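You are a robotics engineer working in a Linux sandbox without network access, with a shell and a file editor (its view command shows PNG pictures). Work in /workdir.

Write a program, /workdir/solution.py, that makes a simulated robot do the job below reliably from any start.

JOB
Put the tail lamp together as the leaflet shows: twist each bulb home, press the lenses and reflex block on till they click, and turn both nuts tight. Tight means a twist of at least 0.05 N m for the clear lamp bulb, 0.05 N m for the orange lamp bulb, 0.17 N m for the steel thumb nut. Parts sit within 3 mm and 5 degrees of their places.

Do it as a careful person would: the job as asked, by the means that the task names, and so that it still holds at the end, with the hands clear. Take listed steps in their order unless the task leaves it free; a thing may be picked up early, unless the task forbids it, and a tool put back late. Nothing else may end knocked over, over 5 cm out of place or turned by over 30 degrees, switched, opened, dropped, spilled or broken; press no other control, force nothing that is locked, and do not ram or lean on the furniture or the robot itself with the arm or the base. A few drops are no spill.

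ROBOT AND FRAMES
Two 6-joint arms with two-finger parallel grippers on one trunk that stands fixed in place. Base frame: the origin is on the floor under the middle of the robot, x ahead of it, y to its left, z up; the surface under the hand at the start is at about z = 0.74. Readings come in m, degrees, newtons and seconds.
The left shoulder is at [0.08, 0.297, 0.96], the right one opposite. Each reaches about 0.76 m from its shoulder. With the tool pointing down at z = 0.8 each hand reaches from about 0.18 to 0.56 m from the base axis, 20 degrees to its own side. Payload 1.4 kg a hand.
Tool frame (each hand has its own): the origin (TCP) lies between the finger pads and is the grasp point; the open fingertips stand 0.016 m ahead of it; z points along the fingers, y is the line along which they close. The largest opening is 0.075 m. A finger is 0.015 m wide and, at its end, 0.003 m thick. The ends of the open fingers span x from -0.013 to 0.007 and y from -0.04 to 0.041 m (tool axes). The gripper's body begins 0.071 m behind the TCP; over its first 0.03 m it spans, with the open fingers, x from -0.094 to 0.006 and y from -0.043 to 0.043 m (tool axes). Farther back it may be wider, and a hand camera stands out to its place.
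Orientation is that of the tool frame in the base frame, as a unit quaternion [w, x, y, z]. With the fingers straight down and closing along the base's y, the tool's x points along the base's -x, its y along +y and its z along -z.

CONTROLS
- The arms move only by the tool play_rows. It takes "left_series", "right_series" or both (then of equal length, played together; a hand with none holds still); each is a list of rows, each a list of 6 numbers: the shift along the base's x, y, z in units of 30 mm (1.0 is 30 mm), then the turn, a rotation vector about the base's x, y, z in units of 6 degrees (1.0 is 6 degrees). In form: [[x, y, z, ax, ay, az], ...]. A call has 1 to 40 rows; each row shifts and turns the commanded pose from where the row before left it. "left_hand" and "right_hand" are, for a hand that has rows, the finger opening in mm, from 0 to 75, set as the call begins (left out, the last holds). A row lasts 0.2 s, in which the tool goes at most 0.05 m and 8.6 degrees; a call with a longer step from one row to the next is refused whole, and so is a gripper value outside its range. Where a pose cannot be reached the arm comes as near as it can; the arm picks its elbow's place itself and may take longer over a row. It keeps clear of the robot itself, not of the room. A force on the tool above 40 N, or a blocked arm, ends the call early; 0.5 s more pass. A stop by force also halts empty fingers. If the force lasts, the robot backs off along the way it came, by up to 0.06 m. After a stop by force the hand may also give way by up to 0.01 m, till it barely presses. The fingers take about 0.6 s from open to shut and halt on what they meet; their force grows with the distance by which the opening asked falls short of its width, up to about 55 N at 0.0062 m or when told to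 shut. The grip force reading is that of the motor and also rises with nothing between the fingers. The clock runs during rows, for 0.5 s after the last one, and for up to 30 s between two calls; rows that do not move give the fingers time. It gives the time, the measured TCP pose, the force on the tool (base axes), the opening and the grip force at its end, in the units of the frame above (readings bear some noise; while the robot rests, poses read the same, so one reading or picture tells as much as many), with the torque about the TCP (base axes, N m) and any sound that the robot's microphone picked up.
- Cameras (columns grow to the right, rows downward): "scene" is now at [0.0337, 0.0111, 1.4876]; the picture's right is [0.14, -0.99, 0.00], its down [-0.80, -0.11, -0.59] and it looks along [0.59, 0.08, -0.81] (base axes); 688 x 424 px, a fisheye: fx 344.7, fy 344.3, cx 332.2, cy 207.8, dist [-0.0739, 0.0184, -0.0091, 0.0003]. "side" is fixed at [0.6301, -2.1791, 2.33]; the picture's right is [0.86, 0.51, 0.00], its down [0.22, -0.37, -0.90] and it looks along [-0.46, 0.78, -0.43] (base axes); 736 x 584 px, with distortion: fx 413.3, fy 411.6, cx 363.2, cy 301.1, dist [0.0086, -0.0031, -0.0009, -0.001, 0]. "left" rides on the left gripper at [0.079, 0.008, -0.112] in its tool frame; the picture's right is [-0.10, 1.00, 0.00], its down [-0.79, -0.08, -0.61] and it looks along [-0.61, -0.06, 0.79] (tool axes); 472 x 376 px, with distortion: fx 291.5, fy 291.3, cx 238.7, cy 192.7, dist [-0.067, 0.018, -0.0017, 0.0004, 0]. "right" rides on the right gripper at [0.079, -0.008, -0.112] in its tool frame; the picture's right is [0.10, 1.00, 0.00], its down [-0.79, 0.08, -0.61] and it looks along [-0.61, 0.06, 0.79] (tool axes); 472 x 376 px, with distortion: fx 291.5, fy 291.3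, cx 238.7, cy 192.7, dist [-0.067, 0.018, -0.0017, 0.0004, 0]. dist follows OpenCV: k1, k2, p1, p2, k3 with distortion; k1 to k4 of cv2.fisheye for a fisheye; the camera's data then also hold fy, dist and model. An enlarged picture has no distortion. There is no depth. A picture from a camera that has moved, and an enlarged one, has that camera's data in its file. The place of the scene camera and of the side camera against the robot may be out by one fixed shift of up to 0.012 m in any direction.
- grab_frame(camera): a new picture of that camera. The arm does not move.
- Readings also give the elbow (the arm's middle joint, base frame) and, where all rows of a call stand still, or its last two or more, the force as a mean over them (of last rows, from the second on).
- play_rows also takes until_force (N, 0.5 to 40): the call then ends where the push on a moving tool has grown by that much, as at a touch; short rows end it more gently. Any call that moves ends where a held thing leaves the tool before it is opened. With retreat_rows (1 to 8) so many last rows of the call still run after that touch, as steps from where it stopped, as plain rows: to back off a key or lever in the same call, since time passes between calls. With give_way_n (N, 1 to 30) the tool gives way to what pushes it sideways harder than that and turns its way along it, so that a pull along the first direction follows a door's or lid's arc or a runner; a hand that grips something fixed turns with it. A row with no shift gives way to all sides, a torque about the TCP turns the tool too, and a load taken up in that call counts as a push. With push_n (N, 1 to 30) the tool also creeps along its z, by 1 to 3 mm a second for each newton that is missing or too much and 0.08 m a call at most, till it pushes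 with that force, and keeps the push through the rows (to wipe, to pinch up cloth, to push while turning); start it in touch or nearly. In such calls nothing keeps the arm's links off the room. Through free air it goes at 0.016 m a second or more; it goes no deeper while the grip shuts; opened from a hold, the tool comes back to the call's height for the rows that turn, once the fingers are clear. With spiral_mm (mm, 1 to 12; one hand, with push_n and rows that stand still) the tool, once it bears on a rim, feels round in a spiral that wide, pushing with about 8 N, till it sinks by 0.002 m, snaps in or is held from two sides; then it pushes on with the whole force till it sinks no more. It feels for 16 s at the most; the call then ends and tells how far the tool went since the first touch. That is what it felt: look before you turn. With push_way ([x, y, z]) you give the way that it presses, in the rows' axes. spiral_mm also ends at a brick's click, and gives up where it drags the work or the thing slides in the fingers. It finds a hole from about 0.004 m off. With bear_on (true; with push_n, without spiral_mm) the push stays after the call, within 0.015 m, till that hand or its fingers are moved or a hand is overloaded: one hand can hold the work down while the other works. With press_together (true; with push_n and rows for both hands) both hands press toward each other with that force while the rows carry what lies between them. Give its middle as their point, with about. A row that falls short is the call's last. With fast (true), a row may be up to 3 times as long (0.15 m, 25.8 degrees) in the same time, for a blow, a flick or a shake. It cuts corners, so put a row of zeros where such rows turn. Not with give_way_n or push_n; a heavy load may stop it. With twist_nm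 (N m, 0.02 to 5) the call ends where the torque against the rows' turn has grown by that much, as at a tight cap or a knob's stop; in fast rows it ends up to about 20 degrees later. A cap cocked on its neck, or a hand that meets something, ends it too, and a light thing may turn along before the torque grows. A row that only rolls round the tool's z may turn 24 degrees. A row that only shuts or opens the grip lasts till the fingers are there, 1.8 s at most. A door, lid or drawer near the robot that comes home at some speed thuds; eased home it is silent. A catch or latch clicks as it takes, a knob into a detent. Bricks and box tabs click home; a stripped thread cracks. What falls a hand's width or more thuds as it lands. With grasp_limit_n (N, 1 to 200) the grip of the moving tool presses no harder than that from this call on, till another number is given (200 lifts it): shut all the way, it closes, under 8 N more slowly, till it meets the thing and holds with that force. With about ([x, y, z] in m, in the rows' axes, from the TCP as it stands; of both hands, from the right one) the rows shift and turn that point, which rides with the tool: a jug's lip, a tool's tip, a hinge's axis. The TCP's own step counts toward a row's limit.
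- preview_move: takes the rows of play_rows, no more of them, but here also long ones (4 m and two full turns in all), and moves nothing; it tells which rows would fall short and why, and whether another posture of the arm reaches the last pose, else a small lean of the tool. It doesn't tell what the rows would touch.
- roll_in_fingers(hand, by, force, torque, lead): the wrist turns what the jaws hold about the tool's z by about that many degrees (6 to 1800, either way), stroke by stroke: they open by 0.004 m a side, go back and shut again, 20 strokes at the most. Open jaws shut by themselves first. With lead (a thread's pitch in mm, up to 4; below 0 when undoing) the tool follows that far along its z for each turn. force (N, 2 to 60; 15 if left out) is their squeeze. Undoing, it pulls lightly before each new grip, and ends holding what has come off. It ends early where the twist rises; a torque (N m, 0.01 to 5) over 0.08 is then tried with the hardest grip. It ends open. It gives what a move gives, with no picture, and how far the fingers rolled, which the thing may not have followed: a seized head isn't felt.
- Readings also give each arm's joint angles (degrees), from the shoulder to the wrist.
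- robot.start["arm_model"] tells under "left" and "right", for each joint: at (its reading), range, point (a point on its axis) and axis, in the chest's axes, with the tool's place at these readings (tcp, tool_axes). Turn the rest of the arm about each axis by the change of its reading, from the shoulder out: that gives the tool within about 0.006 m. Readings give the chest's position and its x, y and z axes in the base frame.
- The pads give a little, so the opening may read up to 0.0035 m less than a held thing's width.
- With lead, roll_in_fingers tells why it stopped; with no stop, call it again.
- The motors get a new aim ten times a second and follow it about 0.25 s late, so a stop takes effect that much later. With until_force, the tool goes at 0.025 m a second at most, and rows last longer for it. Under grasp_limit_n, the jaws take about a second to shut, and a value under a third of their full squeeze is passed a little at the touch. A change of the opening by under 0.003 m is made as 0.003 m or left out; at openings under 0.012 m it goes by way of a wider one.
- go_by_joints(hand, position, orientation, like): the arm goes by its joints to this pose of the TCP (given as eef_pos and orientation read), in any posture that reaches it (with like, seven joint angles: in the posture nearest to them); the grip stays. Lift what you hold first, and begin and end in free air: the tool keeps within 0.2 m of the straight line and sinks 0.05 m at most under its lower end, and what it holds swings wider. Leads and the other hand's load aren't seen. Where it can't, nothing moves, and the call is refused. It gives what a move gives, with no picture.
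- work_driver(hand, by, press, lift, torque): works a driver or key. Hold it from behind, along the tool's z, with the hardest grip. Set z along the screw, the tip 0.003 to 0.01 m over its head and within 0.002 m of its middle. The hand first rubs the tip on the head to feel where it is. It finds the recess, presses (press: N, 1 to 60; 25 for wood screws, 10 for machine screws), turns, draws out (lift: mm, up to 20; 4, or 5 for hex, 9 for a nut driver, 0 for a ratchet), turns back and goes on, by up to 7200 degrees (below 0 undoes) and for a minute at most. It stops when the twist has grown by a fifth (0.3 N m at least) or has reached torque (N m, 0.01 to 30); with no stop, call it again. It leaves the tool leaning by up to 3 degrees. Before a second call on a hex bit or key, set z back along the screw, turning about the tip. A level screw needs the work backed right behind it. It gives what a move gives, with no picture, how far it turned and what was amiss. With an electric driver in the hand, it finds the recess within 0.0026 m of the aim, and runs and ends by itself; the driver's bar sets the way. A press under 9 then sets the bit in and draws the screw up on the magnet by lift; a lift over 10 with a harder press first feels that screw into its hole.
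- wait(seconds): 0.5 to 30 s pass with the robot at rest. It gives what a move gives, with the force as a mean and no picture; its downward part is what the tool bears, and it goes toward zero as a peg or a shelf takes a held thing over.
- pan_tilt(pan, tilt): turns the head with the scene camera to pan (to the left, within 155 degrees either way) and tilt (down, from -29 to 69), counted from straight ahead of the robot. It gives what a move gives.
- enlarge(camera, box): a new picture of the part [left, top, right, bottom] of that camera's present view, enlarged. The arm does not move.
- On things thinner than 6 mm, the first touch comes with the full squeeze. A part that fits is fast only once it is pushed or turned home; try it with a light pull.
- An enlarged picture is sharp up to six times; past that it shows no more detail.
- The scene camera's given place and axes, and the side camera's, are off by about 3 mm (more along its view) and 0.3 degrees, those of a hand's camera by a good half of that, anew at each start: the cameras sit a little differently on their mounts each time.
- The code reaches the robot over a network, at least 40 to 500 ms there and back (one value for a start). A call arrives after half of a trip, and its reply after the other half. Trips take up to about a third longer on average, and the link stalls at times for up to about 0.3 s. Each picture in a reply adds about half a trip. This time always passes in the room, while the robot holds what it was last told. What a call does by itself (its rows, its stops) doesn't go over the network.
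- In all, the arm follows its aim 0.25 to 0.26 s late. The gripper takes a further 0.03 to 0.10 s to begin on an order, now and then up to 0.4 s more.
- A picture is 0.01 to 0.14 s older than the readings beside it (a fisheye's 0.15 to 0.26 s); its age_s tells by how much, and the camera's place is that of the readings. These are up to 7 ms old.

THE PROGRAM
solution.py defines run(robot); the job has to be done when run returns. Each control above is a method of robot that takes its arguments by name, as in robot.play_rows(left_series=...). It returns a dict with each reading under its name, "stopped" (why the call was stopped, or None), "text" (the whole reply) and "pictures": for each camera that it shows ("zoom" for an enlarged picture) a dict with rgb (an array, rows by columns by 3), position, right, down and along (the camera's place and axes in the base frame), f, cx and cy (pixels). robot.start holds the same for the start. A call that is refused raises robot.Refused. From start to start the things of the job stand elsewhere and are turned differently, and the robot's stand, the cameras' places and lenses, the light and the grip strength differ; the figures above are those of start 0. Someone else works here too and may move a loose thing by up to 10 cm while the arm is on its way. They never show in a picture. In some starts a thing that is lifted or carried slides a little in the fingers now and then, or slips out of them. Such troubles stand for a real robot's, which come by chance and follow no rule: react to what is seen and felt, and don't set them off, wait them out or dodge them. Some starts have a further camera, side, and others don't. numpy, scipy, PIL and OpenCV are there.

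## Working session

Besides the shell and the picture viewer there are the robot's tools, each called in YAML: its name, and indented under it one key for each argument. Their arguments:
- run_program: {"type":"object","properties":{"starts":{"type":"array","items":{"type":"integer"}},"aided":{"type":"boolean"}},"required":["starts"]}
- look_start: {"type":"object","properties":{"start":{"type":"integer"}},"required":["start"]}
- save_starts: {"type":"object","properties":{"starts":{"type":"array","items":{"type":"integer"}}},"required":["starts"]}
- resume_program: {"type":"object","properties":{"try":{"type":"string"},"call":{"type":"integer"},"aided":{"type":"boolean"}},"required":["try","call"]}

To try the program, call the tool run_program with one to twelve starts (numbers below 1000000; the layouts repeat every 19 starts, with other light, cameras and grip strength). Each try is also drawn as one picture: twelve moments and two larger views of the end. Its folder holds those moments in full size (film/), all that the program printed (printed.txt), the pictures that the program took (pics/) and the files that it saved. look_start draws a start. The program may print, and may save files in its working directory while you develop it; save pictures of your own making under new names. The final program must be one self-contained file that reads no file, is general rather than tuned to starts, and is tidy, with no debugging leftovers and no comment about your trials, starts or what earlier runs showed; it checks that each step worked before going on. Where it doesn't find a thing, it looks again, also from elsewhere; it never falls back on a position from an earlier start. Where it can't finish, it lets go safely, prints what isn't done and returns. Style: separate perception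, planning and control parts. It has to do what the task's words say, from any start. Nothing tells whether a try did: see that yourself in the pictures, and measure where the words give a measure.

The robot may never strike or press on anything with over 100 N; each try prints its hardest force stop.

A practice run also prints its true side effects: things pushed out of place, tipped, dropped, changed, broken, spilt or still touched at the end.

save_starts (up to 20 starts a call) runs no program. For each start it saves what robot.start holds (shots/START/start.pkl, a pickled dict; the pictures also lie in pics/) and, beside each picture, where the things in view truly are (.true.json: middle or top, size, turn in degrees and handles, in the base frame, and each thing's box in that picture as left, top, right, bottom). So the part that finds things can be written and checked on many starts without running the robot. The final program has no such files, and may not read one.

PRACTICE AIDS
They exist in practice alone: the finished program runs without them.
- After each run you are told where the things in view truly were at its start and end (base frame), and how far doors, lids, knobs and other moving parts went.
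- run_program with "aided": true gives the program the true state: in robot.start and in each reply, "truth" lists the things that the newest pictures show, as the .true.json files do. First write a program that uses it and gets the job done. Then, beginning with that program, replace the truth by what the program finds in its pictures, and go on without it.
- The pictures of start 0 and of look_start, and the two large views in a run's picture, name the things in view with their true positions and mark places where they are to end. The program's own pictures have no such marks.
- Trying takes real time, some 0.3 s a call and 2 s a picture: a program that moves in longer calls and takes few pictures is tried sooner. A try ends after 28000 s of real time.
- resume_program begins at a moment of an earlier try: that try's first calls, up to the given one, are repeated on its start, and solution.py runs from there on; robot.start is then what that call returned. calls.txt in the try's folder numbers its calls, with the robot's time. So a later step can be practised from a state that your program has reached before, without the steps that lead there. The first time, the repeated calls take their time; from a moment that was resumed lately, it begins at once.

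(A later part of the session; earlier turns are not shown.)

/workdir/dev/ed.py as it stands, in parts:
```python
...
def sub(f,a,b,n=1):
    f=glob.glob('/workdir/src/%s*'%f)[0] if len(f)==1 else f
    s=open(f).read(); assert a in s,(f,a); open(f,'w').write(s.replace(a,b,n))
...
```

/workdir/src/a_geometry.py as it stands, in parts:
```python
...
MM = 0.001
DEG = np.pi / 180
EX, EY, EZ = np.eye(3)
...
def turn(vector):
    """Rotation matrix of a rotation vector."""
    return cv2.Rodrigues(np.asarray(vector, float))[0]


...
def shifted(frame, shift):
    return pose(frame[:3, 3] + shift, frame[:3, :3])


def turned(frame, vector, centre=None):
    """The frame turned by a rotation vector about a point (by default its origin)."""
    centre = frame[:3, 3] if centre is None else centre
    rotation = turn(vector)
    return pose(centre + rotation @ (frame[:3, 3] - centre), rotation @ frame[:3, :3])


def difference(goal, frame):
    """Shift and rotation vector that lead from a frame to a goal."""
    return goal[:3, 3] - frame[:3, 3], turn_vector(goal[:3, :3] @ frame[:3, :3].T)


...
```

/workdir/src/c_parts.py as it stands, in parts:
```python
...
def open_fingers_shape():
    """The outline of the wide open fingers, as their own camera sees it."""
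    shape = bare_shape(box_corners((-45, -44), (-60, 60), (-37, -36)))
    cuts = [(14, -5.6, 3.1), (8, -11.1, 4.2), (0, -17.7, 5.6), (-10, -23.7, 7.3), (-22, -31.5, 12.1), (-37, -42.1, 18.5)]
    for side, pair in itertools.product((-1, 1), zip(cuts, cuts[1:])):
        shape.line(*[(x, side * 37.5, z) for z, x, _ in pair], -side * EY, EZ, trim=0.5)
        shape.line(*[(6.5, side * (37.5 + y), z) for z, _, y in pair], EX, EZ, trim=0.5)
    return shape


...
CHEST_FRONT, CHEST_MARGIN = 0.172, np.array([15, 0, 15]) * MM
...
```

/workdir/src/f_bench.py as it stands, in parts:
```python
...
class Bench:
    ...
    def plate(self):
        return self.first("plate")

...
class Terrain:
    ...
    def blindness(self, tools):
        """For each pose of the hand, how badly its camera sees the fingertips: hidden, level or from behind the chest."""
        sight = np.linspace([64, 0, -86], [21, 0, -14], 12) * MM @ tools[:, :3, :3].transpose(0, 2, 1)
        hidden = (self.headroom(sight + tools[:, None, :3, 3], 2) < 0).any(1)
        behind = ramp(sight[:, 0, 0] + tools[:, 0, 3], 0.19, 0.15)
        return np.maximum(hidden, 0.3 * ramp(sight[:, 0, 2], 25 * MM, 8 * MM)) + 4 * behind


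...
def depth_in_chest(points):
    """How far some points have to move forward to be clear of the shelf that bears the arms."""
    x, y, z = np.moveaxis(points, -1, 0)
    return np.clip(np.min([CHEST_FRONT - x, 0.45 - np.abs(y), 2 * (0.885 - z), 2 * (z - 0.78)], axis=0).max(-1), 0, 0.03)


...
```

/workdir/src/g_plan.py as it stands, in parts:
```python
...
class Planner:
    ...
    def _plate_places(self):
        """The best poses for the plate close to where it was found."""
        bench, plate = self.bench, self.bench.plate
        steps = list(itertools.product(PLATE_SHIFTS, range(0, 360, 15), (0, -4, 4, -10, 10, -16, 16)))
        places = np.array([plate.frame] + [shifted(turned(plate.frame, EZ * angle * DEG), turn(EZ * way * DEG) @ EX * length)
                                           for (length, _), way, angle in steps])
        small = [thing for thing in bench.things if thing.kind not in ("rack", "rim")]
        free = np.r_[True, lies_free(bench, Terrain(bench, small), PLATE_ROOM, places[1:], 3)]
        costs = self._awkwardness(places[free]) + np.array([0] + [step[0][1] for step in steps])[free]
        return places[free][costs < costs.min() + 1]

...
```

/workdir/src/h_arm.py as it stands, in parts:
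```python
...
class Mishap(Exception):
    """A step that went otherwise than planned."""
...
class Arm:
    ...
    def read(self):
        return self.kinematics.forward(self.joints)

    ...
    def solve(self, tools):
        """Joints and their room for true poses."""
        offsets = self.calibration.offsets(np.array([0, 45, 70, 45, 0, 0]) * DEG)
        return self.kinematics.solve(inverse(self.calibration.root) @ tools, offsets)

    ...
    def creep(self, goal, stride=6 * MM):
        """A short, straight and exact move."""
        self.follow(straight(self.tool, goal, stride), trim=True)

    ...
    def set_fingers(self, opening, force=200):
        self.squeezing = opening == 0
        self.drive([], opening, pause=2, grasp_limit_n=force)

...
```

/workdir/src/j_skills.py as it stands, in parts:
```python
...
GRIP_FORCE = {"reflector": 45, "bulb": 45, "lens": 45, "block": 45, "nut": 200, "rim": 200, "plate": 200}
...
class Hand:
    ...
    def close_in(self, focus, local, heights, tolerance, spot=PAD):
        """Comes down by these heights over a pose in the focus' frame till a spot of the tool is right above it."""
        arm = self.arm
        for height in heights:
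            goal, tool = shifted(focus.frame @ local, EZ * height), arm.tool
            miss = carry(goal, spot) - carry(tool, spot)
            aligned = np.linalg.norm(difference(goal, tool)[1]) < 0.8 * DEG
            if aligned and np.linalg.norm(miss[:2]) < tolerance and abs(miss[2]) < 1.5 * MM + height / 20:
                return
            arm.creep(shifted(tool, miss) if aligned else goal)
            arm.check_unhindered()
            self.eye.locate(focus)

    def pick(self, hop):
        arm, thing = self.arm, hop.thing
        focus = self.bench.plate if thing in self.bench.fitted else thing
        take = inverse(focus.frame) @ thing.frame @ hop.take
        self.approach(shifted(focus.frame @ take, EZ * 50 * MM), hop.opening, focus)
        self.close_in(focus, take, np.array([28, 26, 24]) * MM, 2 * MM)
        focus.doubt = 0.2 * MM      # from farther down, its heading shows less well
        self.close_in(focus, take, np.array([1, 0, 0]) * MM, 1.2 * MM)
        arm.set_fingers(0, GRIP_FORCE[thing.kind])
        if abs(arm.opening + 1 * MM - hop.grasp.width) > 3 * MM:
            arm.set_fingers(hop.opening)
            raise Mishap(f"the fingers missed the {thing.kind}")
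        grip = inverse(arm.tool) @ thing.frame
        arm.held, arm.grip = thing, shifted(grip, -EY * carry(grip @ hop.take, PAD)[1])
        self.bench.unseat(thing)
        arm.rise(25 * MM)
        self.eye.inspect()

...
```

```bash
cd /workdir && cat src/e_survey.py
```

```text
# =============================================================================
# Perception: finding things on the table
# =============================================================================

# Kind and colour of all there is to find, the plainest first.
INVENTORY = ([("plate", "grey"), ("rim", "grey"), ("lens", "red"), ("lens", "red"), ("lens", "orange"),
              ("block", "red"), ("lens", "clear")] + [("reflector", "grey")] * 4
             + [("rack", "wood"), ("bulb", "orange")] + [("bulb", "clear")] * 3 + [("nut", "grey")] * 2)

# How each kind can lie, the usual way first: its tilt about its y axis, and the headings to try, in degrees.
LIES = {"plate": [(0, range(0, 360, 3))], "rim": [(0, range(0, 360, 3))], "rack": [(0, range(0, 180, 4))],
        "lens": [(0, range(0, 90, 6))], "block": [(0, range(0, 180, 8))],
        "reflector": [(0, [0])], "bulb": [(BULB_TILT, range(0, 360, 12))],
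        "nut": [(0, [0]), (90, range(0, 360, 20)), (180, [0])]}

SURE = 0.52      # the score from which on a thing counts as seen


def turns_of(tilt, headings):
    return [turn(EZ * angle * DEG) @ turn(EY * tilt * DEG) for angle in headings]


def settled(thing):
    """The pose in which a part comes to rest on the table if it is let go of as it is."""
    rotation, slant = thing.frame[:3, :3], angle_between(thing.frame[:3, 2], EZ)
    fall = min((tilt * DEG - slant for tilt, _ in LIES[thing.kind]), key=abs)
    return resting(thing.shape, turn(unit(np.cross(EZ, rotation[:, 2])) * fall) @ rotation, thing.middle)


def ramp(values, low, high):
    return np.clip((values - low) / (high - low), 0, 1)


def disc(radius):
    return cv2.getStructuringElement(cv2.MORPH_ELLIPSE, (2 * int(radius) + 1,) * 2)


class Chart(View):
    """Pictures from one eye, joined into a view straight down on which a pixel is a millimetre of table."""

    DIRECTIONS = 8

    def __init__(self, views, low, high):
        eye, axes = views[0].eye, np.array([-EY, -EX, -EZ]).T
        size = tuple(np.round(np.subtract(high, low) / MM).astype(int)[::-1])
        focal, centre = (eye[2] - TABLE) / MM, ((high - eye[:2]) / MM)[::-1]
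        total = np.zeros((*size[::-1], 4), np.float32)
        for view in views:
            to_chart, to_view = (np.array([[f, 0, c[0]], [0, f, c[1]], [0, 0, 1]])
                                 for f, c in ((focal, centre), (view.focal, view.centre)))
            weight = np.outer(*(ramp(np.minimum(np.arange(n), np.arange(n)[::-1]), 0, 40) for n in view.size[::-1]))
            weight = weight * (view.focal / focal) ** 4
            total += cv2.warpPerspective(np.dstack([view.rgb * weight[..., None], weight]).astype(np.float32),
                                         to_chart @ axes.T @ view.frame[:3, :3] @ np.linalg.inv(to_view), size)
        super().__init__({"rgb": total[..., :3] / (total[..., 3:] + 1e-12), "f": focal, "cx": centre[0],
                          "cy": centre[1]}, pose(eye, axes))
        self.tints = self._tints()

    def _tints(self):
        """How well each pixel has each colour, judged against the table's own."""
        logs = np.log(cv2.GaussianBlur(self.rgb, (0, 0), 1.2) + 6)
        red, blue, light = logs[..., 0] - logs[..., 1], logs[..., 2] - logs[..., 1], logs[..., 1]
        tan = ((red - blue > 0.12) & (red > -0.06) & (red < 0.25) & (light > np.log(80)))[::5, ::5]
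        red, blue, light = (layer - (np.median(layer[::5, ::5][tan]) if tan.any() else 0)
                            for layer in (red, blue, light))
        grey = ramp(blue - red, 0.05, 0.14) * (red < 0.03) * (light > -2.6)
        return {"table": (np.abs(red) < 0.05) & (np.abs(blue) < 0.07) & (light > -0.9), "grey": grey,
                "clear": grey * ramp(light, -0.8, -0.5), "pale": grey * (light > -0.25),
                "red": ramp(red, 0.2, 0.4) * (blue > -0.22 * red),
                "orange": ramp(red, 0.2, 0.33) * (blue < -0.22 * red),
                "brass": ramp(-blue, 0.15, 0.4) * ramp(red + 0.3 * blue, 0.1, 0.0) * ramp(red, 0.4, 0.3),
                "wood": ramp(red - blue, 0.08, 0.18) * ramp(red - blue, 0.9, 0.6) * (blue < -0.03)}

    def on_table(self, pixels, height=0.0):
        """The places at some height over the table that these pixels show."""
        scale = (self.eye[2] - TABLE - height) / self.focal
        return self.eye[:2] + (self.centre - pixels)[..., ::-1] * scale

    def silhouette(self, things):
        mask = np.zeros(self.size[::-1], np.uint8)
        for thing in things:
            for solid in thing.shape.solids:
                pixels = self.project(carry(thing.frame, solid.corners))[0]
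                cv2.fillConvexPoly(mask, cv2.convexHull(pixels.clip(-9999, 9999).round().astype(np.int32)), 1)
        return mask

    def region(self, outline):
        """Mask of an outline on the table."""
        pixels = self.project(np.column_stack([outline, np.full(len(outline), TABLE)]))[0]
        return cv2.fillPoly(np.zeros(self.size[::-1], np.uint8), [pixels.round().astype(np.int32)], 1)

    def _largest_outline(self, mask):
        outlines = cv2.findContours(mask, cv2.RETR_EXTERNAL, cv2.CHAIN_APPROX_SIMPLE)[0]
        return self.on_table(cv2.convexHull(max(outlines, key=cv2.contourArea))[:, 0]) if outlines else None

    def table_outline(self):
        return self._largest_outline(cv2.morphologyEx(self.tints["table"].astype(np.uint8), cv2.MORPH_OPEN, disc(4)))

    def leaflet_outline(self, table):
        """The part of the table that the leaflet covers: a pale patch wider than any part."""
        pale = self.region(table) & (self.tints["pale"] > 0.5)
        pale = cv2.morphologyEx(cv2.morphologyEx(pale, cv2.MORPH_CLOSE, disc(3)), cv2.MORPH_OPEN, disc(4))
        covered = self.region(table) & ~cv2.morphologyEx(self.tints["table"].astype(np.uint8), cv2.MORPH_OPEN, disc(3))
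        core = cv2.distanceTransform(covered, cv2.DIST_L2, 3) > 55
        near = cv2.distanceTransform((~(core & (pale > 0))).astype(np.uint8), cv2.DIST_L2, 3) < 85
        return self._largest_outline(pale & near)

    def edges(self):
        """For each direction of the normal, how sure an edge is at or next to each pixel."""
        mixed = self.smooth @ OPPONENTS.T
        level = cv2.blur(mixed[..., 0], (15, 15)) + 30
        across, down = (cv2.Sobel(mixed, cv2.CV_32F, *order, scale=1 / 8) for order in ((1, 0), (0, 1)))
        xx, xy, yy = (np.einsum("ijk,ijk->ij", a, b) for a, b in ((across, across), (across, down), (down, down)))
        strength = np.hypot(xx - yy, 2 * xy) + 1e-9
        sure = strength / (strength + (1.5 * PLAIN_EDGE * level) ** 2)
        angles = np.arange(self.DIRECTIONS, dtype=np.float32) * 2 * np.pi / self.DIRECTIONS
        layers = (sure * ramp(((xx - yy) * np.cos(a) + 2 * xy * np.sin(a)) / strength, 0.4, 0.85) for a in angles)
        return [cv2.GaussianBlur(cv2.dilate(layer, disc(1)), (0, 0), 1.0) for layer in layers]


class Finder:
    """Looks for things in a chart, on the table and outside of what the known things cover."""

    BORDER = 300

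    def __init__(self, chart, table, leaflet, known):
        self.chart, self.known = chart, list(known)
        self.area = chart.region(table) > (0 if leaflet is None else cv2.dilate(chart.region(leaflet), disc(3)))

    def edges(self):
        return [np.pad(layer, self.BORDER) for layer in self.chart.edges]

    def find(self, kind, colour, hints=(), least=SURE):
        """The likeliest such thing, or None if it is less sure than the least; hints are further poses to try."""
        thing = Thing(kind, SHAPES[kind], np.eye(4), colour=colour)
        free = self.area & (cv2.dilate(self.chart.silhouette(self.known), disc(2)) == 0)
        tints = {name: np.pad(self.chart.tints[name] * free, self.BORDER) for name in {colour, "brass"}}
        for lie in LIES[kind]:
            guesses = [self._match(thing.at(frame), tints, reach)
                       for frame, reach in self._proposals(thing, turns_of(*lie), self.chart.tints[colour] * free)]
            frames = [frame for _, frame in sorted(guesses, key=lambda guess: -guess[0])[:5]]
            scores = {other: self.confirm([other]) for other in map(thing.at, [*frames, *hints])}
            if max(scores.values(), default=0) > least:
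                return max(scores, key=scores.get)
        return None

    def _proposals(self, thing, turns, tint):
        """Poses near the blobs of the right colour and size, and how many pixels to search around each."""
        small = cv2.resize(tint.astype(np.float32), None, fx=0.25, fy=0.25, interpolation=cv2.INTER_AREA)
        length, width = np.ptp(thing.shape.corners, axis=0)[:2] / MM / 4
        height = carry(resting(thing.shape, turns[0]), thing.shape.middle)[2] - TABLE
        if length > 3 * width:
            peaks = [(*self._peaks(small, self._stencil(thing.shape, rotation), 1)[0], rotation) for rotation in turns]
            peaks = sorted(peaks, key=lambda peak: -peak[0])[:10]
        else:
            stencil = np.pad(disc(np.sqrt(length * width) / 2), 4)
            peaks = [(*peak, rotation) for peak in self._peaks(small, stencil, 5) for rotation in turns]
        return [(resting(thing.shape, rotation, self.chart.on_table(pixel * 4 + 1.5, height)), int(14 + height / MM))
                for score, pixel, rotation in peaks if score > 0.12]

    @staticmethod
    def _stencil(shape, rotation):
        half = int(shape.radius / MM / 4) + 4
        stencil = np.zeros((2 * half + 1,) * 2, np.uint8)
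        for solid in shape.solids:
            pixels = half - ((solid.corners - shape.middle) @ rotation.T)[:, 1::-1] / MM / 4
            cv2.fillConvexPoly(stencil, cv2.convexHull(pixels.round().astype(np.int32)), 1)
        return stencil

    @staticmethod
    def _peaks(tint, stencil, count):
        """Where a colour best fills a stencil and leaves its surroundings free."""
        around = cv2.dilate(stencil, disc(4)) - cv2.dilate(stencil, disc(1))
        scores = cv2.filter2D(tint, -1, stencil / stencil.sum() - 0.8 * around / around.sum(),
                              borderType=cv2.BORDER_CONSTANT)
        peaks = []
        for _ in range(count):
            _, score, _, pixel = cv2.minMaxLoc(scores)
            peaks.append((score, np.array(pixel)))
            cv2.circle(scores, pixel, len(stencil) // 2 - 1, -1, -1)
        return peaks

    @staticmethod
    def _colour_spots(thing):
        """Points within a thing, by the colour that they should have."""
        spots = {}
        for index, solid in enumerate(thing.shape.solids):
            corners = solid.corners[::len(solid.corners) // 12 + 1]
            points = np.vstack([solid.middle + share * (corners - solid.middle) for share in (0.4, 0.8)])
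            name = "brass" if (thing.kind, index) == ("bulb", 0) else thing.colour
            spots[name] = np.vstack([*spots.get(name, []), carry(thing.frame, points)])
        return spots

    def _gather(self, layers, pixels, weights, reach):
        """The weighted mean of these layers at these pixels, for each common shift within reach."""
        total = np.zeros((2 * reach + 1,) * 2, np.float32)
        corners = (np.round(pixels).astype(int) + self.BORDER - reach).clip(0, self.chart.size + self.BORDER)
        for layer, (u, v), weight in zip(layers, corners.tolist(), weights):
            total += layer[v:v + 2 * reach + 1, u:u + 2 * reach + 1] * weight
        return total / max(sum(weights), 1)

    def _match(self, thing, tints, reach):
        """The best score of a thing shifted within reach, and its pose there."""
        outline = Outline(self.chart, [thing], spacing=max(thing.shape.radius / MM / 12, 4))
        ways = np.round(np.arctan2(*outline.normals.T[::-1]) / np.pi * Chart.DIRECTIONS).astype(int)
        score = self._gather([self.edges[way % Chart.DIRECTIONS] for way in ways],
                             self.chart.project(outline.points)[0], outline.weights.tolist(), reach)
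        spots = self._colour_spots(thing)
        for name, points in spots.items():
            score += 0.4 / len(spots) * self._gather(itertools.repeat(tints[name]), self.chart.project(points)[0],
                                                     [1] * len(points), reach)
        _, best, _, step = cv2.minMaxLoc(score)
        place = self.chart.on_table(self.chart.project(thing.middle)[0] + step - reach, thing.middle[2] - TABLE)
        return best, shifted(thing.frame, np.r_[place - thing.middle[:2], 0])

    def confirm(self, group):
        """Fits a group of things closely, and tells how sure it is that they are there."""
        first = group[0]
        ray = np.r_[unit(first.middle - self.chart.eye), 0, 0, 0]
        nearer = Leeway(group, first.middle, np.outer(ray, ray) * (10 * MM) ** 2)
        doubt = max(first.doubt, 2 * MM)
        slide = sliding(group, doubt, 2 * doubt / first.shape.radius)
        screens = [thing for thing in [CHEST, *self.known] if thing not in group]
        fit = align(self.chart, group, screens, [slide, nearer])
        if fit.support() > SURE:
            slide.apply()
        return fit.support() * (min(self.colour_share(first) / 0.45, 1) if len(group) == 1 else 1)

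    def colour_share(self, thing):
        """How much of a thing has the right colour and is neither behind nor over another known thing."""
        others = [other for other in self.known if other is not thing and (other.kind, thing.kind) != ("rack", "bulb")]
        shares = []
        for name, points in self._colour_spots(thing).items():
            u, v = np.clip(np.round(self.chart.project(points)[0]).astype(int), 0, self.chart.size - 1).T
            free, below = self.area[v, u], points * [1, 1, 0] + EZ * (TABLE + 2 * MM)
            for other in others:
                free &= ~(other.hides(self.chart.eye, points, 0) | other.hides(thing.middle + EZ, below, 0))
            in_view = max(np.mean(~CHEST.hides(self.chart.eye, points, 0)), 0.4)
            shares.append(np.mean(self.chart.tints[name][v, u] * free) / in_view)
        return min(shares)
```

```bash
cd /workdir && cat src/b_shapes.py; sed -n '1,95p' src/c_parts.py; awk 'length>120{print FILENAME": "FNR": "length}' src/*.py; cat dev/ed.py dev/build.py dev/dbg.py; python -m pyflakes --version; python -m pycodestyle --version
```

```text
# =============================================================================
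# Shapes: edges for the cameras, convex solids for hiding and for collisions.
# Shapes are drawn in millimetres and kept in metres.
# =============================================================================


def passes_ball(eye, points, middle, radius):
    """Whether the line of sight to each point touches a ball."""
    rays, middle = points - eye, middle - eye
    lengths, along = np.einsum("ij,ij->i", rays, rays), rays @ middle
    share = np.minimum(np.maximum(along / lengths, 0), 1)
    return share * (share * lengths - 2 * along) + middle @ middle < radius ** 2


class Solid:
    """A convex body. One with an open top can be looked into from above, one of glass from anywhere."""

    def __init__(self, corners, open_top=False, glass=False):
        hull = ConvexHull(np.asarray(corners, float) * MM)
        self.corners = hull.points[hull.vertices]
        self.triangles = hull.points[hull.simplices]
        planes = np.unique(hull.equations.round(7), axis=0)
        self.normals, self.offsets = planes[:, :3], planes[:, 3]
        self.middle = (self.corners.min(0) + self.corners.max(0)) / 2
        self.radius = np.linalg.norm(self.corners - self.middle, axis=1).max()
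        self.open_top, self.glass = open_top, glass

    def hides(self, eye, points, swell):
        """Whether the body, swollen by so much, lies between the eye and each point."""
        hidden = np.zeros(len(points), bool)
        near = passes_ball(eye, points, self.middle, self.radius + 2 * abs(swell))
        if not near.any() or (self.glass and swell < 0):
            return hidden
        start = points[near] @ self.normals.T + self.offsets - swell
        slope = eye @ self.normals.T + self.offsets - swell - start
        cross = -start / np.where(slope == 0, 1e-12, slope)
        leaving = np.where(slope >= 0, cross, 1.0)
        entry = np.where(slope < 0, cross, 0.0).max(1).clip(0)
        blocked = entry < leaving.min(1)
        if self.open_top:
            blocked &= ~((entry == 0) & (self.normals[leaving.argmin(1), 2] > 0.99))
        hidden[near] = blocked
        return hidden

    def extent(self, way):
        """How far the body reaches from its middle along a direction."""
        return (-(self.normals @ self.middle + self.offsets) / np.maximum(self.normals @ way, 1e-6)).min()

    def surface(self, spacing):
        """Points spread over the body's skin."""
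        points = []
        for a, b, c in self.triangles:
            count = int(max(np.linalg.norm(b - a), np.linalg.norm(c - a)) / spacing * 2) + 1
            u, v = np.triu_indices(count + 1)
            points.append(a + np.outer(u / count, b - a) + np.outer(1 - v / count, c - a))
        points = np.vstack([self.corners] + points)
        first = np.unique(np.round(points / spacing), axis=0, return_index=True)[1]
        return np.vstack([self.corners, points[first[first >= len(self.corners)]]])


def box_corners(x, y, z):
    return list(itertools.product(x, y, z))


def round_corners(profile, x=0.0, count=12):
    """Corners of a body of revolution about an upright axis; the profile lists (radius, height)."""
    angles = np.arange(count) * 2 * np.pi / count
    return [(x + r * np.cos(a), r * np.sin(a), z) for r, z in profile for a in angles]


class Shape:
    """Edges, outlines and solids of a rigid thing."""

    def __init__(self):
        self.edges = np.zeros((0, 15))      # middle, tangent, two face normals, fillet, weight, length
        self.profiles = np.zeros((0, 7))    # x, radius, height, outward and upward normal, weight, length
        self.domes = []
        self.solids = []

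    def corners(self):
        return np.vstack([solid.corners for solid in self.solids])

    def middle(self):
        return (self.corners.min(0) + self.corners.max(0)) / 2

    def radius(self):
        return np.linalg.norm(self.corners - self.middle, axis=1).max()

    def _add_edges(self, points, tangents, first, second, fillet, weight, step):
        tangents, first, second = (np.broadcast_to(v, points.shape) for v in (tangents, first, second))
        middles = (points - fillet * (first + second)) * MM
        extras = np.tile([fillet * MM, weight, step * MM], (len(points), 1))
        self.edges = np.vstack([self.edges, np.hstack([middles, tangents, first, second, extras])])

    def line(self, start, end, first, second, fillet=0.0, weight=1.0, trim=1.5):
        """A straight edge between two faces with these normals."""
        start, way = np.asarray(start, float), np.subtract(end, start)
        lengths = np.arange(trim, np.linalg.norm(way) - trim, 1.0)
        self._add_edges(start + np.outer(lengths, unit(way)), unit(way), first, second, fillet, weight, 1.0)

    def ring(self, x, radius, height, outward=1.0, upward=1.0, fillet=0.0, weight=1.0):
        """A level round edge between a flat face and a wall; with outward 0 it is a mark on the face."""
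        count = max(int(8 * radius), 40)
        angles = np.arange(count) * 2 * np.pi / count
        out = np.stack([np.cos(angles), np.sin(angles), 0 * angles], axis=1)
        self._add_edges(out * radius + [x, 0, height], np.cross(EZ, out), upward * EZ,
                        outward * out if outward else upward * EZ, fillet, weight, 2 * np.pi * radius / count)

    def rectangle(self, x, half_x, half_y, height, outward=1.0, upward=1.0, **style):
        """Four level edges between a flat face and walls."""
        for normal, out, along in ((EX, half_x, half_y), (-EX, half_x, half_y),
                                   (EY, half_y, half_x), (-EY, half_y, half_x)):
            middle, way = normal * out + [x, 0, height], np.cross(EZ, normal) * along
            self.line(middle - way, middle + way, upward * EZ, outward * normal, **style)

    def block(self, x, half_x, half_y, bottom, top, fillet=0.0, weight=1.0, foot=0.4):
        """An upright box; foot weighs its lower edges."""
        self.rectangle(x, half_x, half_y, top, fillet=fillet, weight=weight)
        self.rectangle(x, half_x, half_y, bottom, upward=-1.0, weight=weight * foot)
        for a, b in itertools.product((-1, 1), repeat=2):
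            self.line((x + a * half_x, b * half_y, bottom), (x + a * half_x, b * half_y, top),
                      a * EX, b * EY, fillet, weight)
        self.solids.append(Solid(box_corners((x - half_x, x + half_x), (-half_y, half_y), (bottom, top))))

    def lathe(self, x, profile, weight=1.0):
        """A smooth body of revolution; the profile lists (radius, height) from below."""
        for start, end in zip(profile, profile[1:]):
            way = np.subtract(end, start)
            for length in np.arange(0.4, np.linalg.norm(way), 0.8):
                r, z = (start + unit(way) * length) * MM
                self.profiles = np.vstack([self.profiles, [x * MM, r, z, unit(way)[1], -unit(way)[0],
                                                           weight, 0.8 * MM]])
        self.solids.append(Solid(round_corners(profile, x, 10)))

    def dome(self, height, radius, rise, bottom):
        """The part above some level of an upright ellipsoid."""
        self.domes.append((EZ * height * MM, np.array([radius, radius, rise]) * MM, bottom * MM))

    def contours(self, eye):
        """What an eye sees: points, normals of their planes of sight, weights and lengths."""
        middle, tangent, first, second = (self.edges[:, i:i + 3] for i in (0, 3, 6, 9))
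        fillet, weight, length = self.edges[:, 12:].T
        sight = eye - middle
        sight /= np.linalg.norm(sight, axis=1, keepdims=True)
        facing = (np.sum(first * sight, 1) > 0.03).astype(int) + (np.sum(second * sight, 1) > 0.03)
        normal = np.cross(tangent, sight)
        sine = np.linalg.norm(normal, axis=1) + 1e-9
        normal *= (np.where(np.sum(normal * (first + second), 1) < 0, -1, 1) / sine)[:, None]
        points = middle + fillet[:, None] * np.where(facing[:, None] == 1, normal, (first + second) * 0.707)
        weight = weight * np.where((facing == 2) & (fillet > 0), 0.5, 1.0)
        rows = [np.column_stack([points, normal, weight, length * sine])[facing > 0]]

        x, radius, height, outward, upward, weight, length = self.profiles.T
        cosine = (outward * radius - upward * (eye[2] - height)) / (outward * np.hypot(eye[0] - x, eye[1]) + 1e-12)
        for side in (-1, 1):
            angle = np.arctan2(eye[1], eye[0] - x) + side * np.arccos(np.clip(cosine, -1, 1))
            cos, sin = np.cos(angle), np.sin(angle)
            rows.append(np.column_stack([x + radius * cos, radius * sin, height, outward * cos, outward * sin,
                                         upward, weight, length])[np.abs(cosine) < 1])
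        for middle, radii, bottom in self.domes:
            sight = (eye - middle) / radii
            across = unit(np.cross(sight, [0.48, 0.6, 0.64]))
            angles = np.arange(100) * 2 * np.pi / 100
            circle = np.outer(np.cos(angles), across) + np.outer(np.sin(angles), np.cross(unit(sight), across))
            ball = sight / (sight @ sight) + circle * np.sqrt(max(1 - 1 / (sight @ sight), 0))
            points, normal = middle + ball * radii, ball / radii
            normal /= np.linalg.norm(normal, axis=1, keepdims=True)
            extras = np.tile([1.0, radii[0] * angles[1]], (len(angles), 1))
            rows.append(np.hstack([points, normal, extras])[points[:, 2] > bottom])
        rows = np.vstack(rows)
        return rows[:, :3], rows[:, 3:6], rows[:, 6], rows[:, 7]


@dataclass(eq=False)
class Thing:
    """A shape at a place."""
    kind: str
    shape: Shape
    frame: np.ndarray
    swell: float = 1 * MM       # how much wider it may be than drawn, for what it hides
    colour: str = "grey"
    doubt: float = 1 * MM       # how far it may be from this place
    questioned: bool = False    # whether it has been looked for again because it showed badly

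    @property
    def position(self):
        return self.frame[:3, 3]

    @property
    def middle(self):
        return carry(self.frame, self.shape.middle)

    @property
    def corners(self):
        return carry(self.frame, self.shape.corners)

    def at(self, frame):
        return replace(self, frame=frame)

    def hides(self, eye, points, swell, among=True):
        hidden = among & passes_ball(eye, points, self.middle, self.shape.radius + 2 * abs(swell))
        if hidden.any():
            back = inverse(self.frame)
            eye, points = carry(back, eye), carry(back, points[hidden])
            hidden[hidden] = np.any([solid.hides(eye, points, swell) for solid in self.shape.solids], axis=0)
        return hidden
# The lamp, in millimetres. The plate's x runs from the STOP bay to the reflex block.
BAYS = (-112.0, -48.0, 16.0, 80.0)      # STOP, TURN, BACK, TAIL
BLOCK_BAY = 127.0
STUDS = (-168.3, 168.3)
PLATE_TOP, BOSS_TOP, SOCKET_TOP, STUD_TOP = 11.6, 16.8, 32.1, 37.0
REFLECTOR_FOOT, BULB_FOOT = 17.6, 20.0
RIM_TOP = 11.5
PLATE_WEIGHT = 5.3      # newtons
GLASS_MIDDLE = 34.3
BULB_TILT = 80      # degrees from upright, as a bulb lies on the table
RACK_HOLES, RACK_FLOOR, RACK_TOP = (-66.0, -22.0, 22.0, 66.0), 4.0, 13.3

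# Spots of the fingers in tool axes: where they hold a part, and where they press on one.
PAD = np.array([-1.0, 0, 7.0]) * MM
FINGERTIP = np.array([4.0, 0, 16.0]) * MM
FINGER_TAPER = 0.27


def plate_shape():
    shape = Shape()
    shape.block(0, 183.0, 38.75, 4.0, PLATE_TOP, fillet=1.0, foot=0.2)
    shape.rectangle(0, 183.7, 39.5, 0, upward=-1.0, weight=0.4)
    shape.solids = [Solid(box_corners((-183, 183), (-38.75, 38.75), (0, PLATE_TOP)))]
    for x in BAYS:
        shape.block(x, 26.1, 26.1, PLATE_TOP, BOSS_TOP, fillet=1.0, foot=1.0)
        shape.lathe(x, [(10.1, BOSS_TOP), (10.1, SOCKET_TOP)], weight=0.4)
        shape.ring(x, 10.1, SOCKET_TOP, fillet=0.3, weight=0.6)
        shape.ring(x, 7.7, SOCKET_TOP, outward=-1.0, fillet=0.3, weight=1.5)
    shape.block(BLOCK_BAY, 9.15, 26.1, PLATE_TOP, BOSS_TOP, fillet=1.0, foot=1.0)
    for x in STUDS:
        shape.lathe(x, [(2.4, PLATE_TOP), (2.4, STUD_TOP)], weight=0.5)
    return shape


def rim_shape():
    shape = Shape()
    shape.rectangle(0, 182.8, 38.75, RIM_TOP, fillet=0.7, trim=6)
    shape.rectangle(0, 182.8, 38.75, 0, upward=-1.0, weight=0.4, trim=6)
    windows = [(x, 29.9) for x in BAYS] + [(BLOCK_BAY, 12.9)]
    for x, half in windows:
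        shape.rectangle(x, half, 29.9, RIM_TOP, outward=-1.0, fillet=0.7)
        shape.rectangle(x, half, 29.9, 0, outward=-1.0, upward=-1.0, weight=0.4)
    for x in STUDS:
        shape.ring(x, 3.4, RIM_TOP, outward=-1.0)
    ends = [-183] + [x + side * half for x, half in windows for side in (-1, 1)] + [183]
    shape.solids += [Solid(box_corners(x, (-39, 39), (0, RIM_TOP))) for x in zip(ends[::2], ends[1::2])]
    shape.solids += [Solid(box_corners((-183, 183), (30 * side, 39 * side), (0, RIM_TOP))) for side in (-1, 1)]
    return shape


def reflector_shape():
    shape = Shape()
    shape.ring(0, 24.75, 22.6)
    shape.ring(0, 23.45, 22.6, outward=0, weight=0.5)
    shape.ring(0, 10.7, 6.1, outward=0, weight=1.5)
    shape.ring(0, 24.75, 13.6, upward=-1.0)
    shape.ring(0, 13.85, 4.8, upward=-1.0, weight=0.5)
    shape.ring(0, 13.85, -0.35, upward=-1.0)
    shape.lathe(0, [(13.85, 0), (13.85, 4.8)])
    shape.solids.append(Solid(round_corners([(13.85, 4.8), (24.9, 13.6), (24.9, 22.6)], count=16), open_top=True))
    return shape


def bulb_shape():
    shape = Shape()
    shape.lathe(0, [(7.3, 0), (7.3, 17.8)])
    shape.ring(0, 7.3, 0, upward=-1.0, fillet=0.8)
    shape.ring(0, 7.3, 17.8)
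    neck = [(7.3, 17.8), (11.35, 28.8)]
    shape.lathe(0, neck)
    shape.dome(GLASS_MIDDLE, 12.4, 13.3, 28.8)
    dome = [(12.5 * np.cos(a), GLASS_MIDDLE + 13.6 * np.sin(a)) for a in np.linspace(0, 1.5, 5)]
    shape.solids[-1] = Solid(round_corners(neck + dome), glass=True)
    return shape


def nut_shape():
    """A knurled head on a narrower collar."""
    shape = Shape()
    shape.ring(0, 10.28, 16.0)
    shape.ring(0, 3.95, 16.0, outward=0, weight=2.0)
    shape.ring(0, 10.28, 5.0, upward=-1.0, weight=0.6)
    shape.ring(0, 7.28, 0, upward=-1.0, weight=0.6)
    shape.ring(0, 3.95, 0, outward=0, upward=-1.0, weight=2.0)
    shape.lathe(0, [(7.28, 0), (7.28, 5.0)], weight=0.3)
    shape.lathe(0, [(10.28, 5.0), (10.28, 16.0)], weight=0.3)
    return shape


def box_shape(half_x, half_y, top):
    shape = Shape()
    shape.block(0, half_x, half_y, 0, top, fillet=1.0)
    return shape


src/c_parts.py: 121: 121
src/f_bench.py: 173: 122
src/f_bench.py: 204: 121
src/g_plan.py: 267: 125
import glob
def sub(f,a,b,n=1):
    f=glob.glob('/workdir/src/%s*'%f)[0] if len(f)==1 else f
    s=open(f).read(); assert a in s,(f,a); open(f,'w').write(s.replace(a,b,n))
def span(f,a,b,new):
    f=glob.glob('/workdir/src/%s*'%f)[0] if len(f)==1 else f
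    s=open(f).read(); i=s.index(a); j=s.index(b,i+1) if b else len(s); open(f,'w').write(s[:i]+new+s[j:])
import sys,glob
# usage: build.py [files...]: concatenates into solution.py
fs=sys.argv[1:] or sorted(glob.glob('/workdir/src/*.py'))
open('/workdir/solution.py','w').write('\n\n\n'.join(open(f).read().strip('\n') for f in fs)+'\n')
compile(open('/workdir/solution.py').read(),'s','exec')
import sys,glob
# usage: dbg.py "stop='lens',mishaps=1" : debug build
src='\n\n\n'.join(open(f).read().strip('\n') for f in sorted(glob.glob('/workdir/src/*.py'))+['/workdir/dev/z_debug.py']+sys.argv[2:])+'\nCONFIG=dict(%s)\n'%sys.argv[1]+"CONFIG.update(CONFIG.get('per',{}).get(int(os.getcwd().split('start')[-1].split('_')[0]),{}))\n"
compile(src,'s','exec'); open('/workdir/solution.py','w').write(src)
python3.13: No module named pyflakes
python3.13: No module named pycodestyle
```

```bash
cd /workdir && cp -r src old/src_047 && grep -n surprise dev/*.py | head; cat > /tmp/e.py <<'E'
exec(open('/workdir/dev/ed.py').read())
sub('d','''    @property
    def surprise(self):
        return np.linalg.norm(self.state)

''','')
sub('c','''    cuts = [(14, -5.6, 3.1), (8, -11.1, 4.2), (0, -17.7, 5.6), (-10, -23.7, 7.3), (-22, -31.5, 12.1), (-37, -42.1, 18.5)]
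''','''    cuts = [(14, -5.6, 3.1), (8, -11.1, 4.2), (0, -17.7, 5.6),
            (-10, -23.7, 7.3), (-22, -31.5, 12.1), (-37, -42.1, 18.5)]
''')
sub('f','''"""For each pose of the hand, how badly its camera sees the fingertips: hidden, level or from behind the chest."""''',
 '''"""For each pose of the hand, how badly its camera sees the fingertips: hidden, level or past the chest."""''')
sub('f','''    return np.clip(np.min([CHEST_FRONT - x, 0.45 - np.abs(y), 2 * (0.885 - z), 2 * (z - 0.78)], axis=0).max(-1), 0, 0.03)
''','''    depths = np.min([CHEST_FRONT - x, 0.45 - np.abs(y), 2 * (0.885 - z), 2 * (z - 0.78)], axis=0)
    return np.clip(depths.max(-1), 0, 0.03)
''')
sub('g','''        places = np.array([plate.frame] + [shifted(turned(plate.frame, EZ * angle * DEG), turn(EZ * way * DEG) @ EX * length)
                                           for (length, _), way, angle in steps])
''','''        moved = [shifted(turned(plate.frame, EZ * angle * DEG), turn(EZ * way * DEG) @ EX * length)
                 for (length, _), way, angle in steps]
        places = np.array([plate.frame, *moved])
''')
sub('j','''                return
            arm.creep(shifted(tool, miss) if aligned else goal)
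''','''                return
            if arm.solve(goal)[1] < -5 * DEG:
                raise Mishap(f"the {focus.kind} is out of the {arm.side} hand's reach")
            arm.creep(shifted(tool, miss) if aligned else goal)
''')
sub('j','''        arm.set_fingers(0, GRIP_FORCE[thing.kind])
        if abs(''','''        if np.linalg.norm(difference(focus.frame @ take, arm.tool)[0]) > 8 * MM:
            raise Mishap(f"the fingers do not get to the {thing.kind}")
        arm.set_fingers(0, GRIP_FORCE[thing.kind])
        if abs(''')
E
python /tmp/e.py; awk 'length>120{print FILENAME": "FNR": "length}' src/*.py; cat dev/z_debug.py | head -120; python dev/dbg.py "mishaps=14,real=14000"
```

```text
import os, sys, time, pickle, types, traceback, glob, re
np.set_printoptions(precision=1,suppress=True,linewidth=220); cv2.setNumThreads(1)
LOG=open('log.txt','w'); G=types.SimpleNamespace(n=0,clock=0,truth=[],depth=0,t0=time.time(),fitter=None,last=None)
def log(*a): print('%4d %5.0f'%(G.n,G.clock),' '*G.depth,*a,file=LOG,flush=True)
_shapes={('S',k):v for k,v in SHAPES.items()}; _shapes.update({('F',k):v for k,v in FINGERS.items()}); _shapes.update({('O',0):OPEN_FINGERS,('P',0):PALM})
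_mod=types.ModuleType('sol'); sys.modules['sol']=_mod
for _k,_v in list(globals().items()):
    if isinstance(_v,type) and _v.__module__==Thing.__module__ and _v is not Thing: _v.__module__='sol'; setattr(_mod,_k,_v)
Thing.__module__='sol'; _mod.Thing=Thing
class _P(pickle.Pickler):
    def persistent_id(s,o):
        if isinstance(o,Shape): return next(k for k,v in _shapes.items() if v is o)
        if o is G.robot: return ('R',0)
class _U(pickle.Unpickler):
    def persistent_load(s,k): return G.robot if k[0]=='R' else _shapes[k]
def wrapm(cls,name,before=None,after=None):
    f=getattr(cls,name)
    def g(self,*a,**k):
        if before: before(self,*a,**k); G.depth+=1
        try: r=f(self,*a,**k)
        except Mishap as e:
            if after: after(self,e,*a,**k)
            raise
        finally:
            if before: G.depth-=1
        if after: after(self,r,*a,**k)
        return r
    setattr(cls,name,g)
def _called(self,r,name,**k):
    G.n+=1
    if isinstance(r,Exception): log('REFUSED',r); return
    G.clock=r.get('clock',G.clock)
    if r.get('truth') and name in('enlarge','grab_frame'): G.truth=r['truth']['things'] if isinstance(r['truth'],dict) else r['truth']
    if r.get('stopped') or r.get('heard') or 'out of reach' in r['text']: log('!!',(r.get('stopped') or '')[:70],r.get('heard',''),[l for l in r['text'].split('\n') if 'out of reach' in l])
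wrapm(Link,'call',None,_called)
def truth(thing,pos=None):
    if not G.truth: return ''
    pos=thing.middle if pos is None else pos; c=[x for x in G.truth if x['name'].endswith(thing.kind)]; pl=[x for x in G.truth if x['name'].endswith('plate')]
    if not c: return ''
    x=min(c,key=lambda x:np.linalg.norm(np.array(x['centre'])-pos))
    if np.linalg.norm(np.array(x['centre'])-pos)>.05: return 'T far'
    if pl and thing.kind!='plate':
        P=G.fitter.bench.plate.frame; y=pl[0]['yaw']*DEG; y=heading(P)+wrap(y-heading(P),np.pi)
        return 'T%s tilt %s est%s'%(carry(inverse(pose([*pl[0]['centre'][:2],TABLE],turn(EZ*y))),x['centre'])*1e3,x['tilt'],carry(inverse(P),pos)*1e3)
    return 'T%s yaw %s'%(np.array(x['centre'])*1e3,x['yaw'])
_align=align; FITS=[]
def align(view,things,screens,leeways,searches=1):
    f=_align(view,things,screens,leeways,searches); FITS.append((f,leeways)); return f
def _dump(tag,o):
    os.makedirs('st',exist_ok=True); _P(open('st/%04d_%s.pkl'%(G.n,tag),'wb')).dump(o)
def _slim():
    r=G.fitter.link.readings
    for k in('pictures','truth','arm_model'): r.pop(k,None)
    return G.fitter
_view=Camera.view
def _v(self,frame,point=None,width=None):
    v=_view(self,frame,point,width); G.last=v; return v
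Camera.view=_v
def _loc0(self,*a,**k): FITS.clear(); G.tool=self.arm.tool; G.grip=self.arm.grip; _dump('eye',(_slim(),self,a,k))
def _loc(self,r,focus,*a,**k):
    fo=self.bench.lamp if focus is self.bench.plate else [focus]; f,L=max(FITS,key=lambda x:x[0].support()+.3*x[0].support(fo)); A=self.arm; d,w=difference(A.tool,G.tool); B=turn(-EZ*A.joints[0])
    log('locate',A.side[0],focus.kind,'x%d sup %.2f/%.2f n%d'%(len(FITS),f.support(),f.support(fo),f.sought(fo)),B@d*1e3,B@w/DEG,'slide',(L[1].root@L[1].state)[[0,1,2,5]]/[MM,MM,MM,DEG],truth(focus) if a or k else '','FAIL' if isinstance(r,Exception) else '')
    print(G.n,A.side[0],f.support(),f.sought(),*A.aim,*A.joints,*A.tool[:3,3],*turn_vector(A.tool[:3,:3]),A.held is not None,file=CAL,flush=True)
wrapm(HandEye,'locate',_loc0,_loc); CAL=open('cal.txt','w')
def _ins(self,r,*a,**k):
    A=self.arm; d,w=difference(A.grip,G.grip); m=A.held.shape.middle
    log('inspect',A.held.kind,'x%d sup %.2f'%(len(FITS),max(f.support() for f,_ in FITS)),(carry(A.grip,m)-carry(G.grip,m))*1e3,w/DEG,'op %.1f'%(A.opening*1e3),truth(A.held,carry(A.tool@A.grip,m)),'FAIL' if r else '')
wrapm(HandEye,'inspect',_loc0,_ins)
wrapm(HandEye,'learn_mount',None,lambda s,r:log('mount',s.mount[:3,3]*1e3,'%.2f'%FITS[-1][0].support()))
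def _lean(T): return round(float(np.arctan2(-T[2,0],-T[2,2])/DEG))
wrapm(Hand,'pick',lambda s,h:log('PICK',s.arm.side,h.thing.colour,h.thing.kind,h.thing.middle*1e3,'lean',_lean(h.thing.frame@h.take),'>',_lean(h.place@h.leave),h.seat.name if h.seat else h.place[:2,3]*1e3,'cost %.1f'%h.cost,'q',s.arm.solve(h.thing.frame@h.take)[0]/DEG))
for _n in('insert','put_down','press','twist','calibrate','check_seated','seat_rim','drag','_pass_mouth','_stir'):
    if hasattr(Hand,_n): wrapm(Hand,_n,lambda s,*a,_n=_n,**k:log(_n.upper(),s.arm.side,*[x.name for x in a if isinstance(x,Seat)],*['lean %.0f %.0f..%.0f'%(x.lean/DEG,x.start/DEG,x.end/DEG) for x in a if isinstance(x,Stroke)]))
def _ci(s,r,focus,local,heights,tol,spot=PAD,**k):
    A=s.arm; g=focus.frame@local; log('close_in ->',turn(-EZ*A.joints[0])@(carry(A.tool,spot)-carry(g,spot))*1e3,difference(A.tool,g)[1]/DEG)
wrapm(Hand,'close_in',None,_ci)
wrapm(Hand,'_stroke',None,lambda s,r,*a,**k:log('stroke',r if isinstance(r,Exception) else (r[0],round(r[1]/DEG)),'lag %.1f op %.1f'%(s.arm.lag/DEG,s.arm.opening*1e3),s.arm.reading('wrist_torque')))
wrapm(Arm,'push',None,lambda s,r,t,spot,f,**k:log('press' if f[-1][2]<-9 else 'push',np.array(f[-1]),turn(-EZ*s.joints[0])@(carry(s.tool,spot)-carry(np.reshape(t,(-1,4,4))[-1],spot))*1e3,s.reading('ft_force')))
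for _n in('take_stock','look_anew'): wrapm(Overseer,_n,lambda s:(setattr(G,'n0',G.n),_dump('scene',_slim())),lambda s,r,_n=_n:log(_n,'calls',G.n-G.n0,'missing',s.bench.missing(),'head',s.camera.frame[:3,3]*1e3,'real %.0f cpu %.0f'%(time.time()-G.t0,time.process_time())))
wrapm(Bench,'forget',lambda s,t:log('FORGET',t.colour,t.kind,t.middle*1e3))
class _Stop(Exception): pass
def _adv(s):
    _dump('state',_slim())
    if s.bench.plate and not s.uncalibrated:
        for x in s.bench.seats:
            if x.kind in CONFIG.get('skip',()) or x.name in CONFIG.get('skip',()): x.fast=True
    if not s.undone() or s.undone()[0].kind==CONFIG.get('stop') or time.time()-G.t0>CONFIG.get('real',4000) or os.path.exists('/workdir/STOP'): raise _Stop
def _adv1(s,r):
    if isinstance(r,Exception):
        log('MISHAP',r); G.mis=getattr(G,'mis',0)+1
        if G.mis>=CONFIG.get('mishaps',99): raise _Stop
wrapm(Fitter,'advance',_adv,_adv1)
def run(robot):
    G.robot=robot
    if robot.start.get('clock',1)>0:
        d,n=CONFIG['resume']; G.n=n; G.fitter=_U(open('/workdir/runs/%s/st/%04d_state.pkl'%(d,n),'rb')).load()
    else: G.fitter=Fitter(robot)
    try: G.fitter.work(); G.fitter.leave()
    except _Stop: pass
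    except Exception: log(traceback.format_exc()); print('CRASH')
    log('END undone',[x.name for x in G.fitter.undone()],'real %.0f cpu %.0f'%(time.time()-G.t0,time.process_time()))
```

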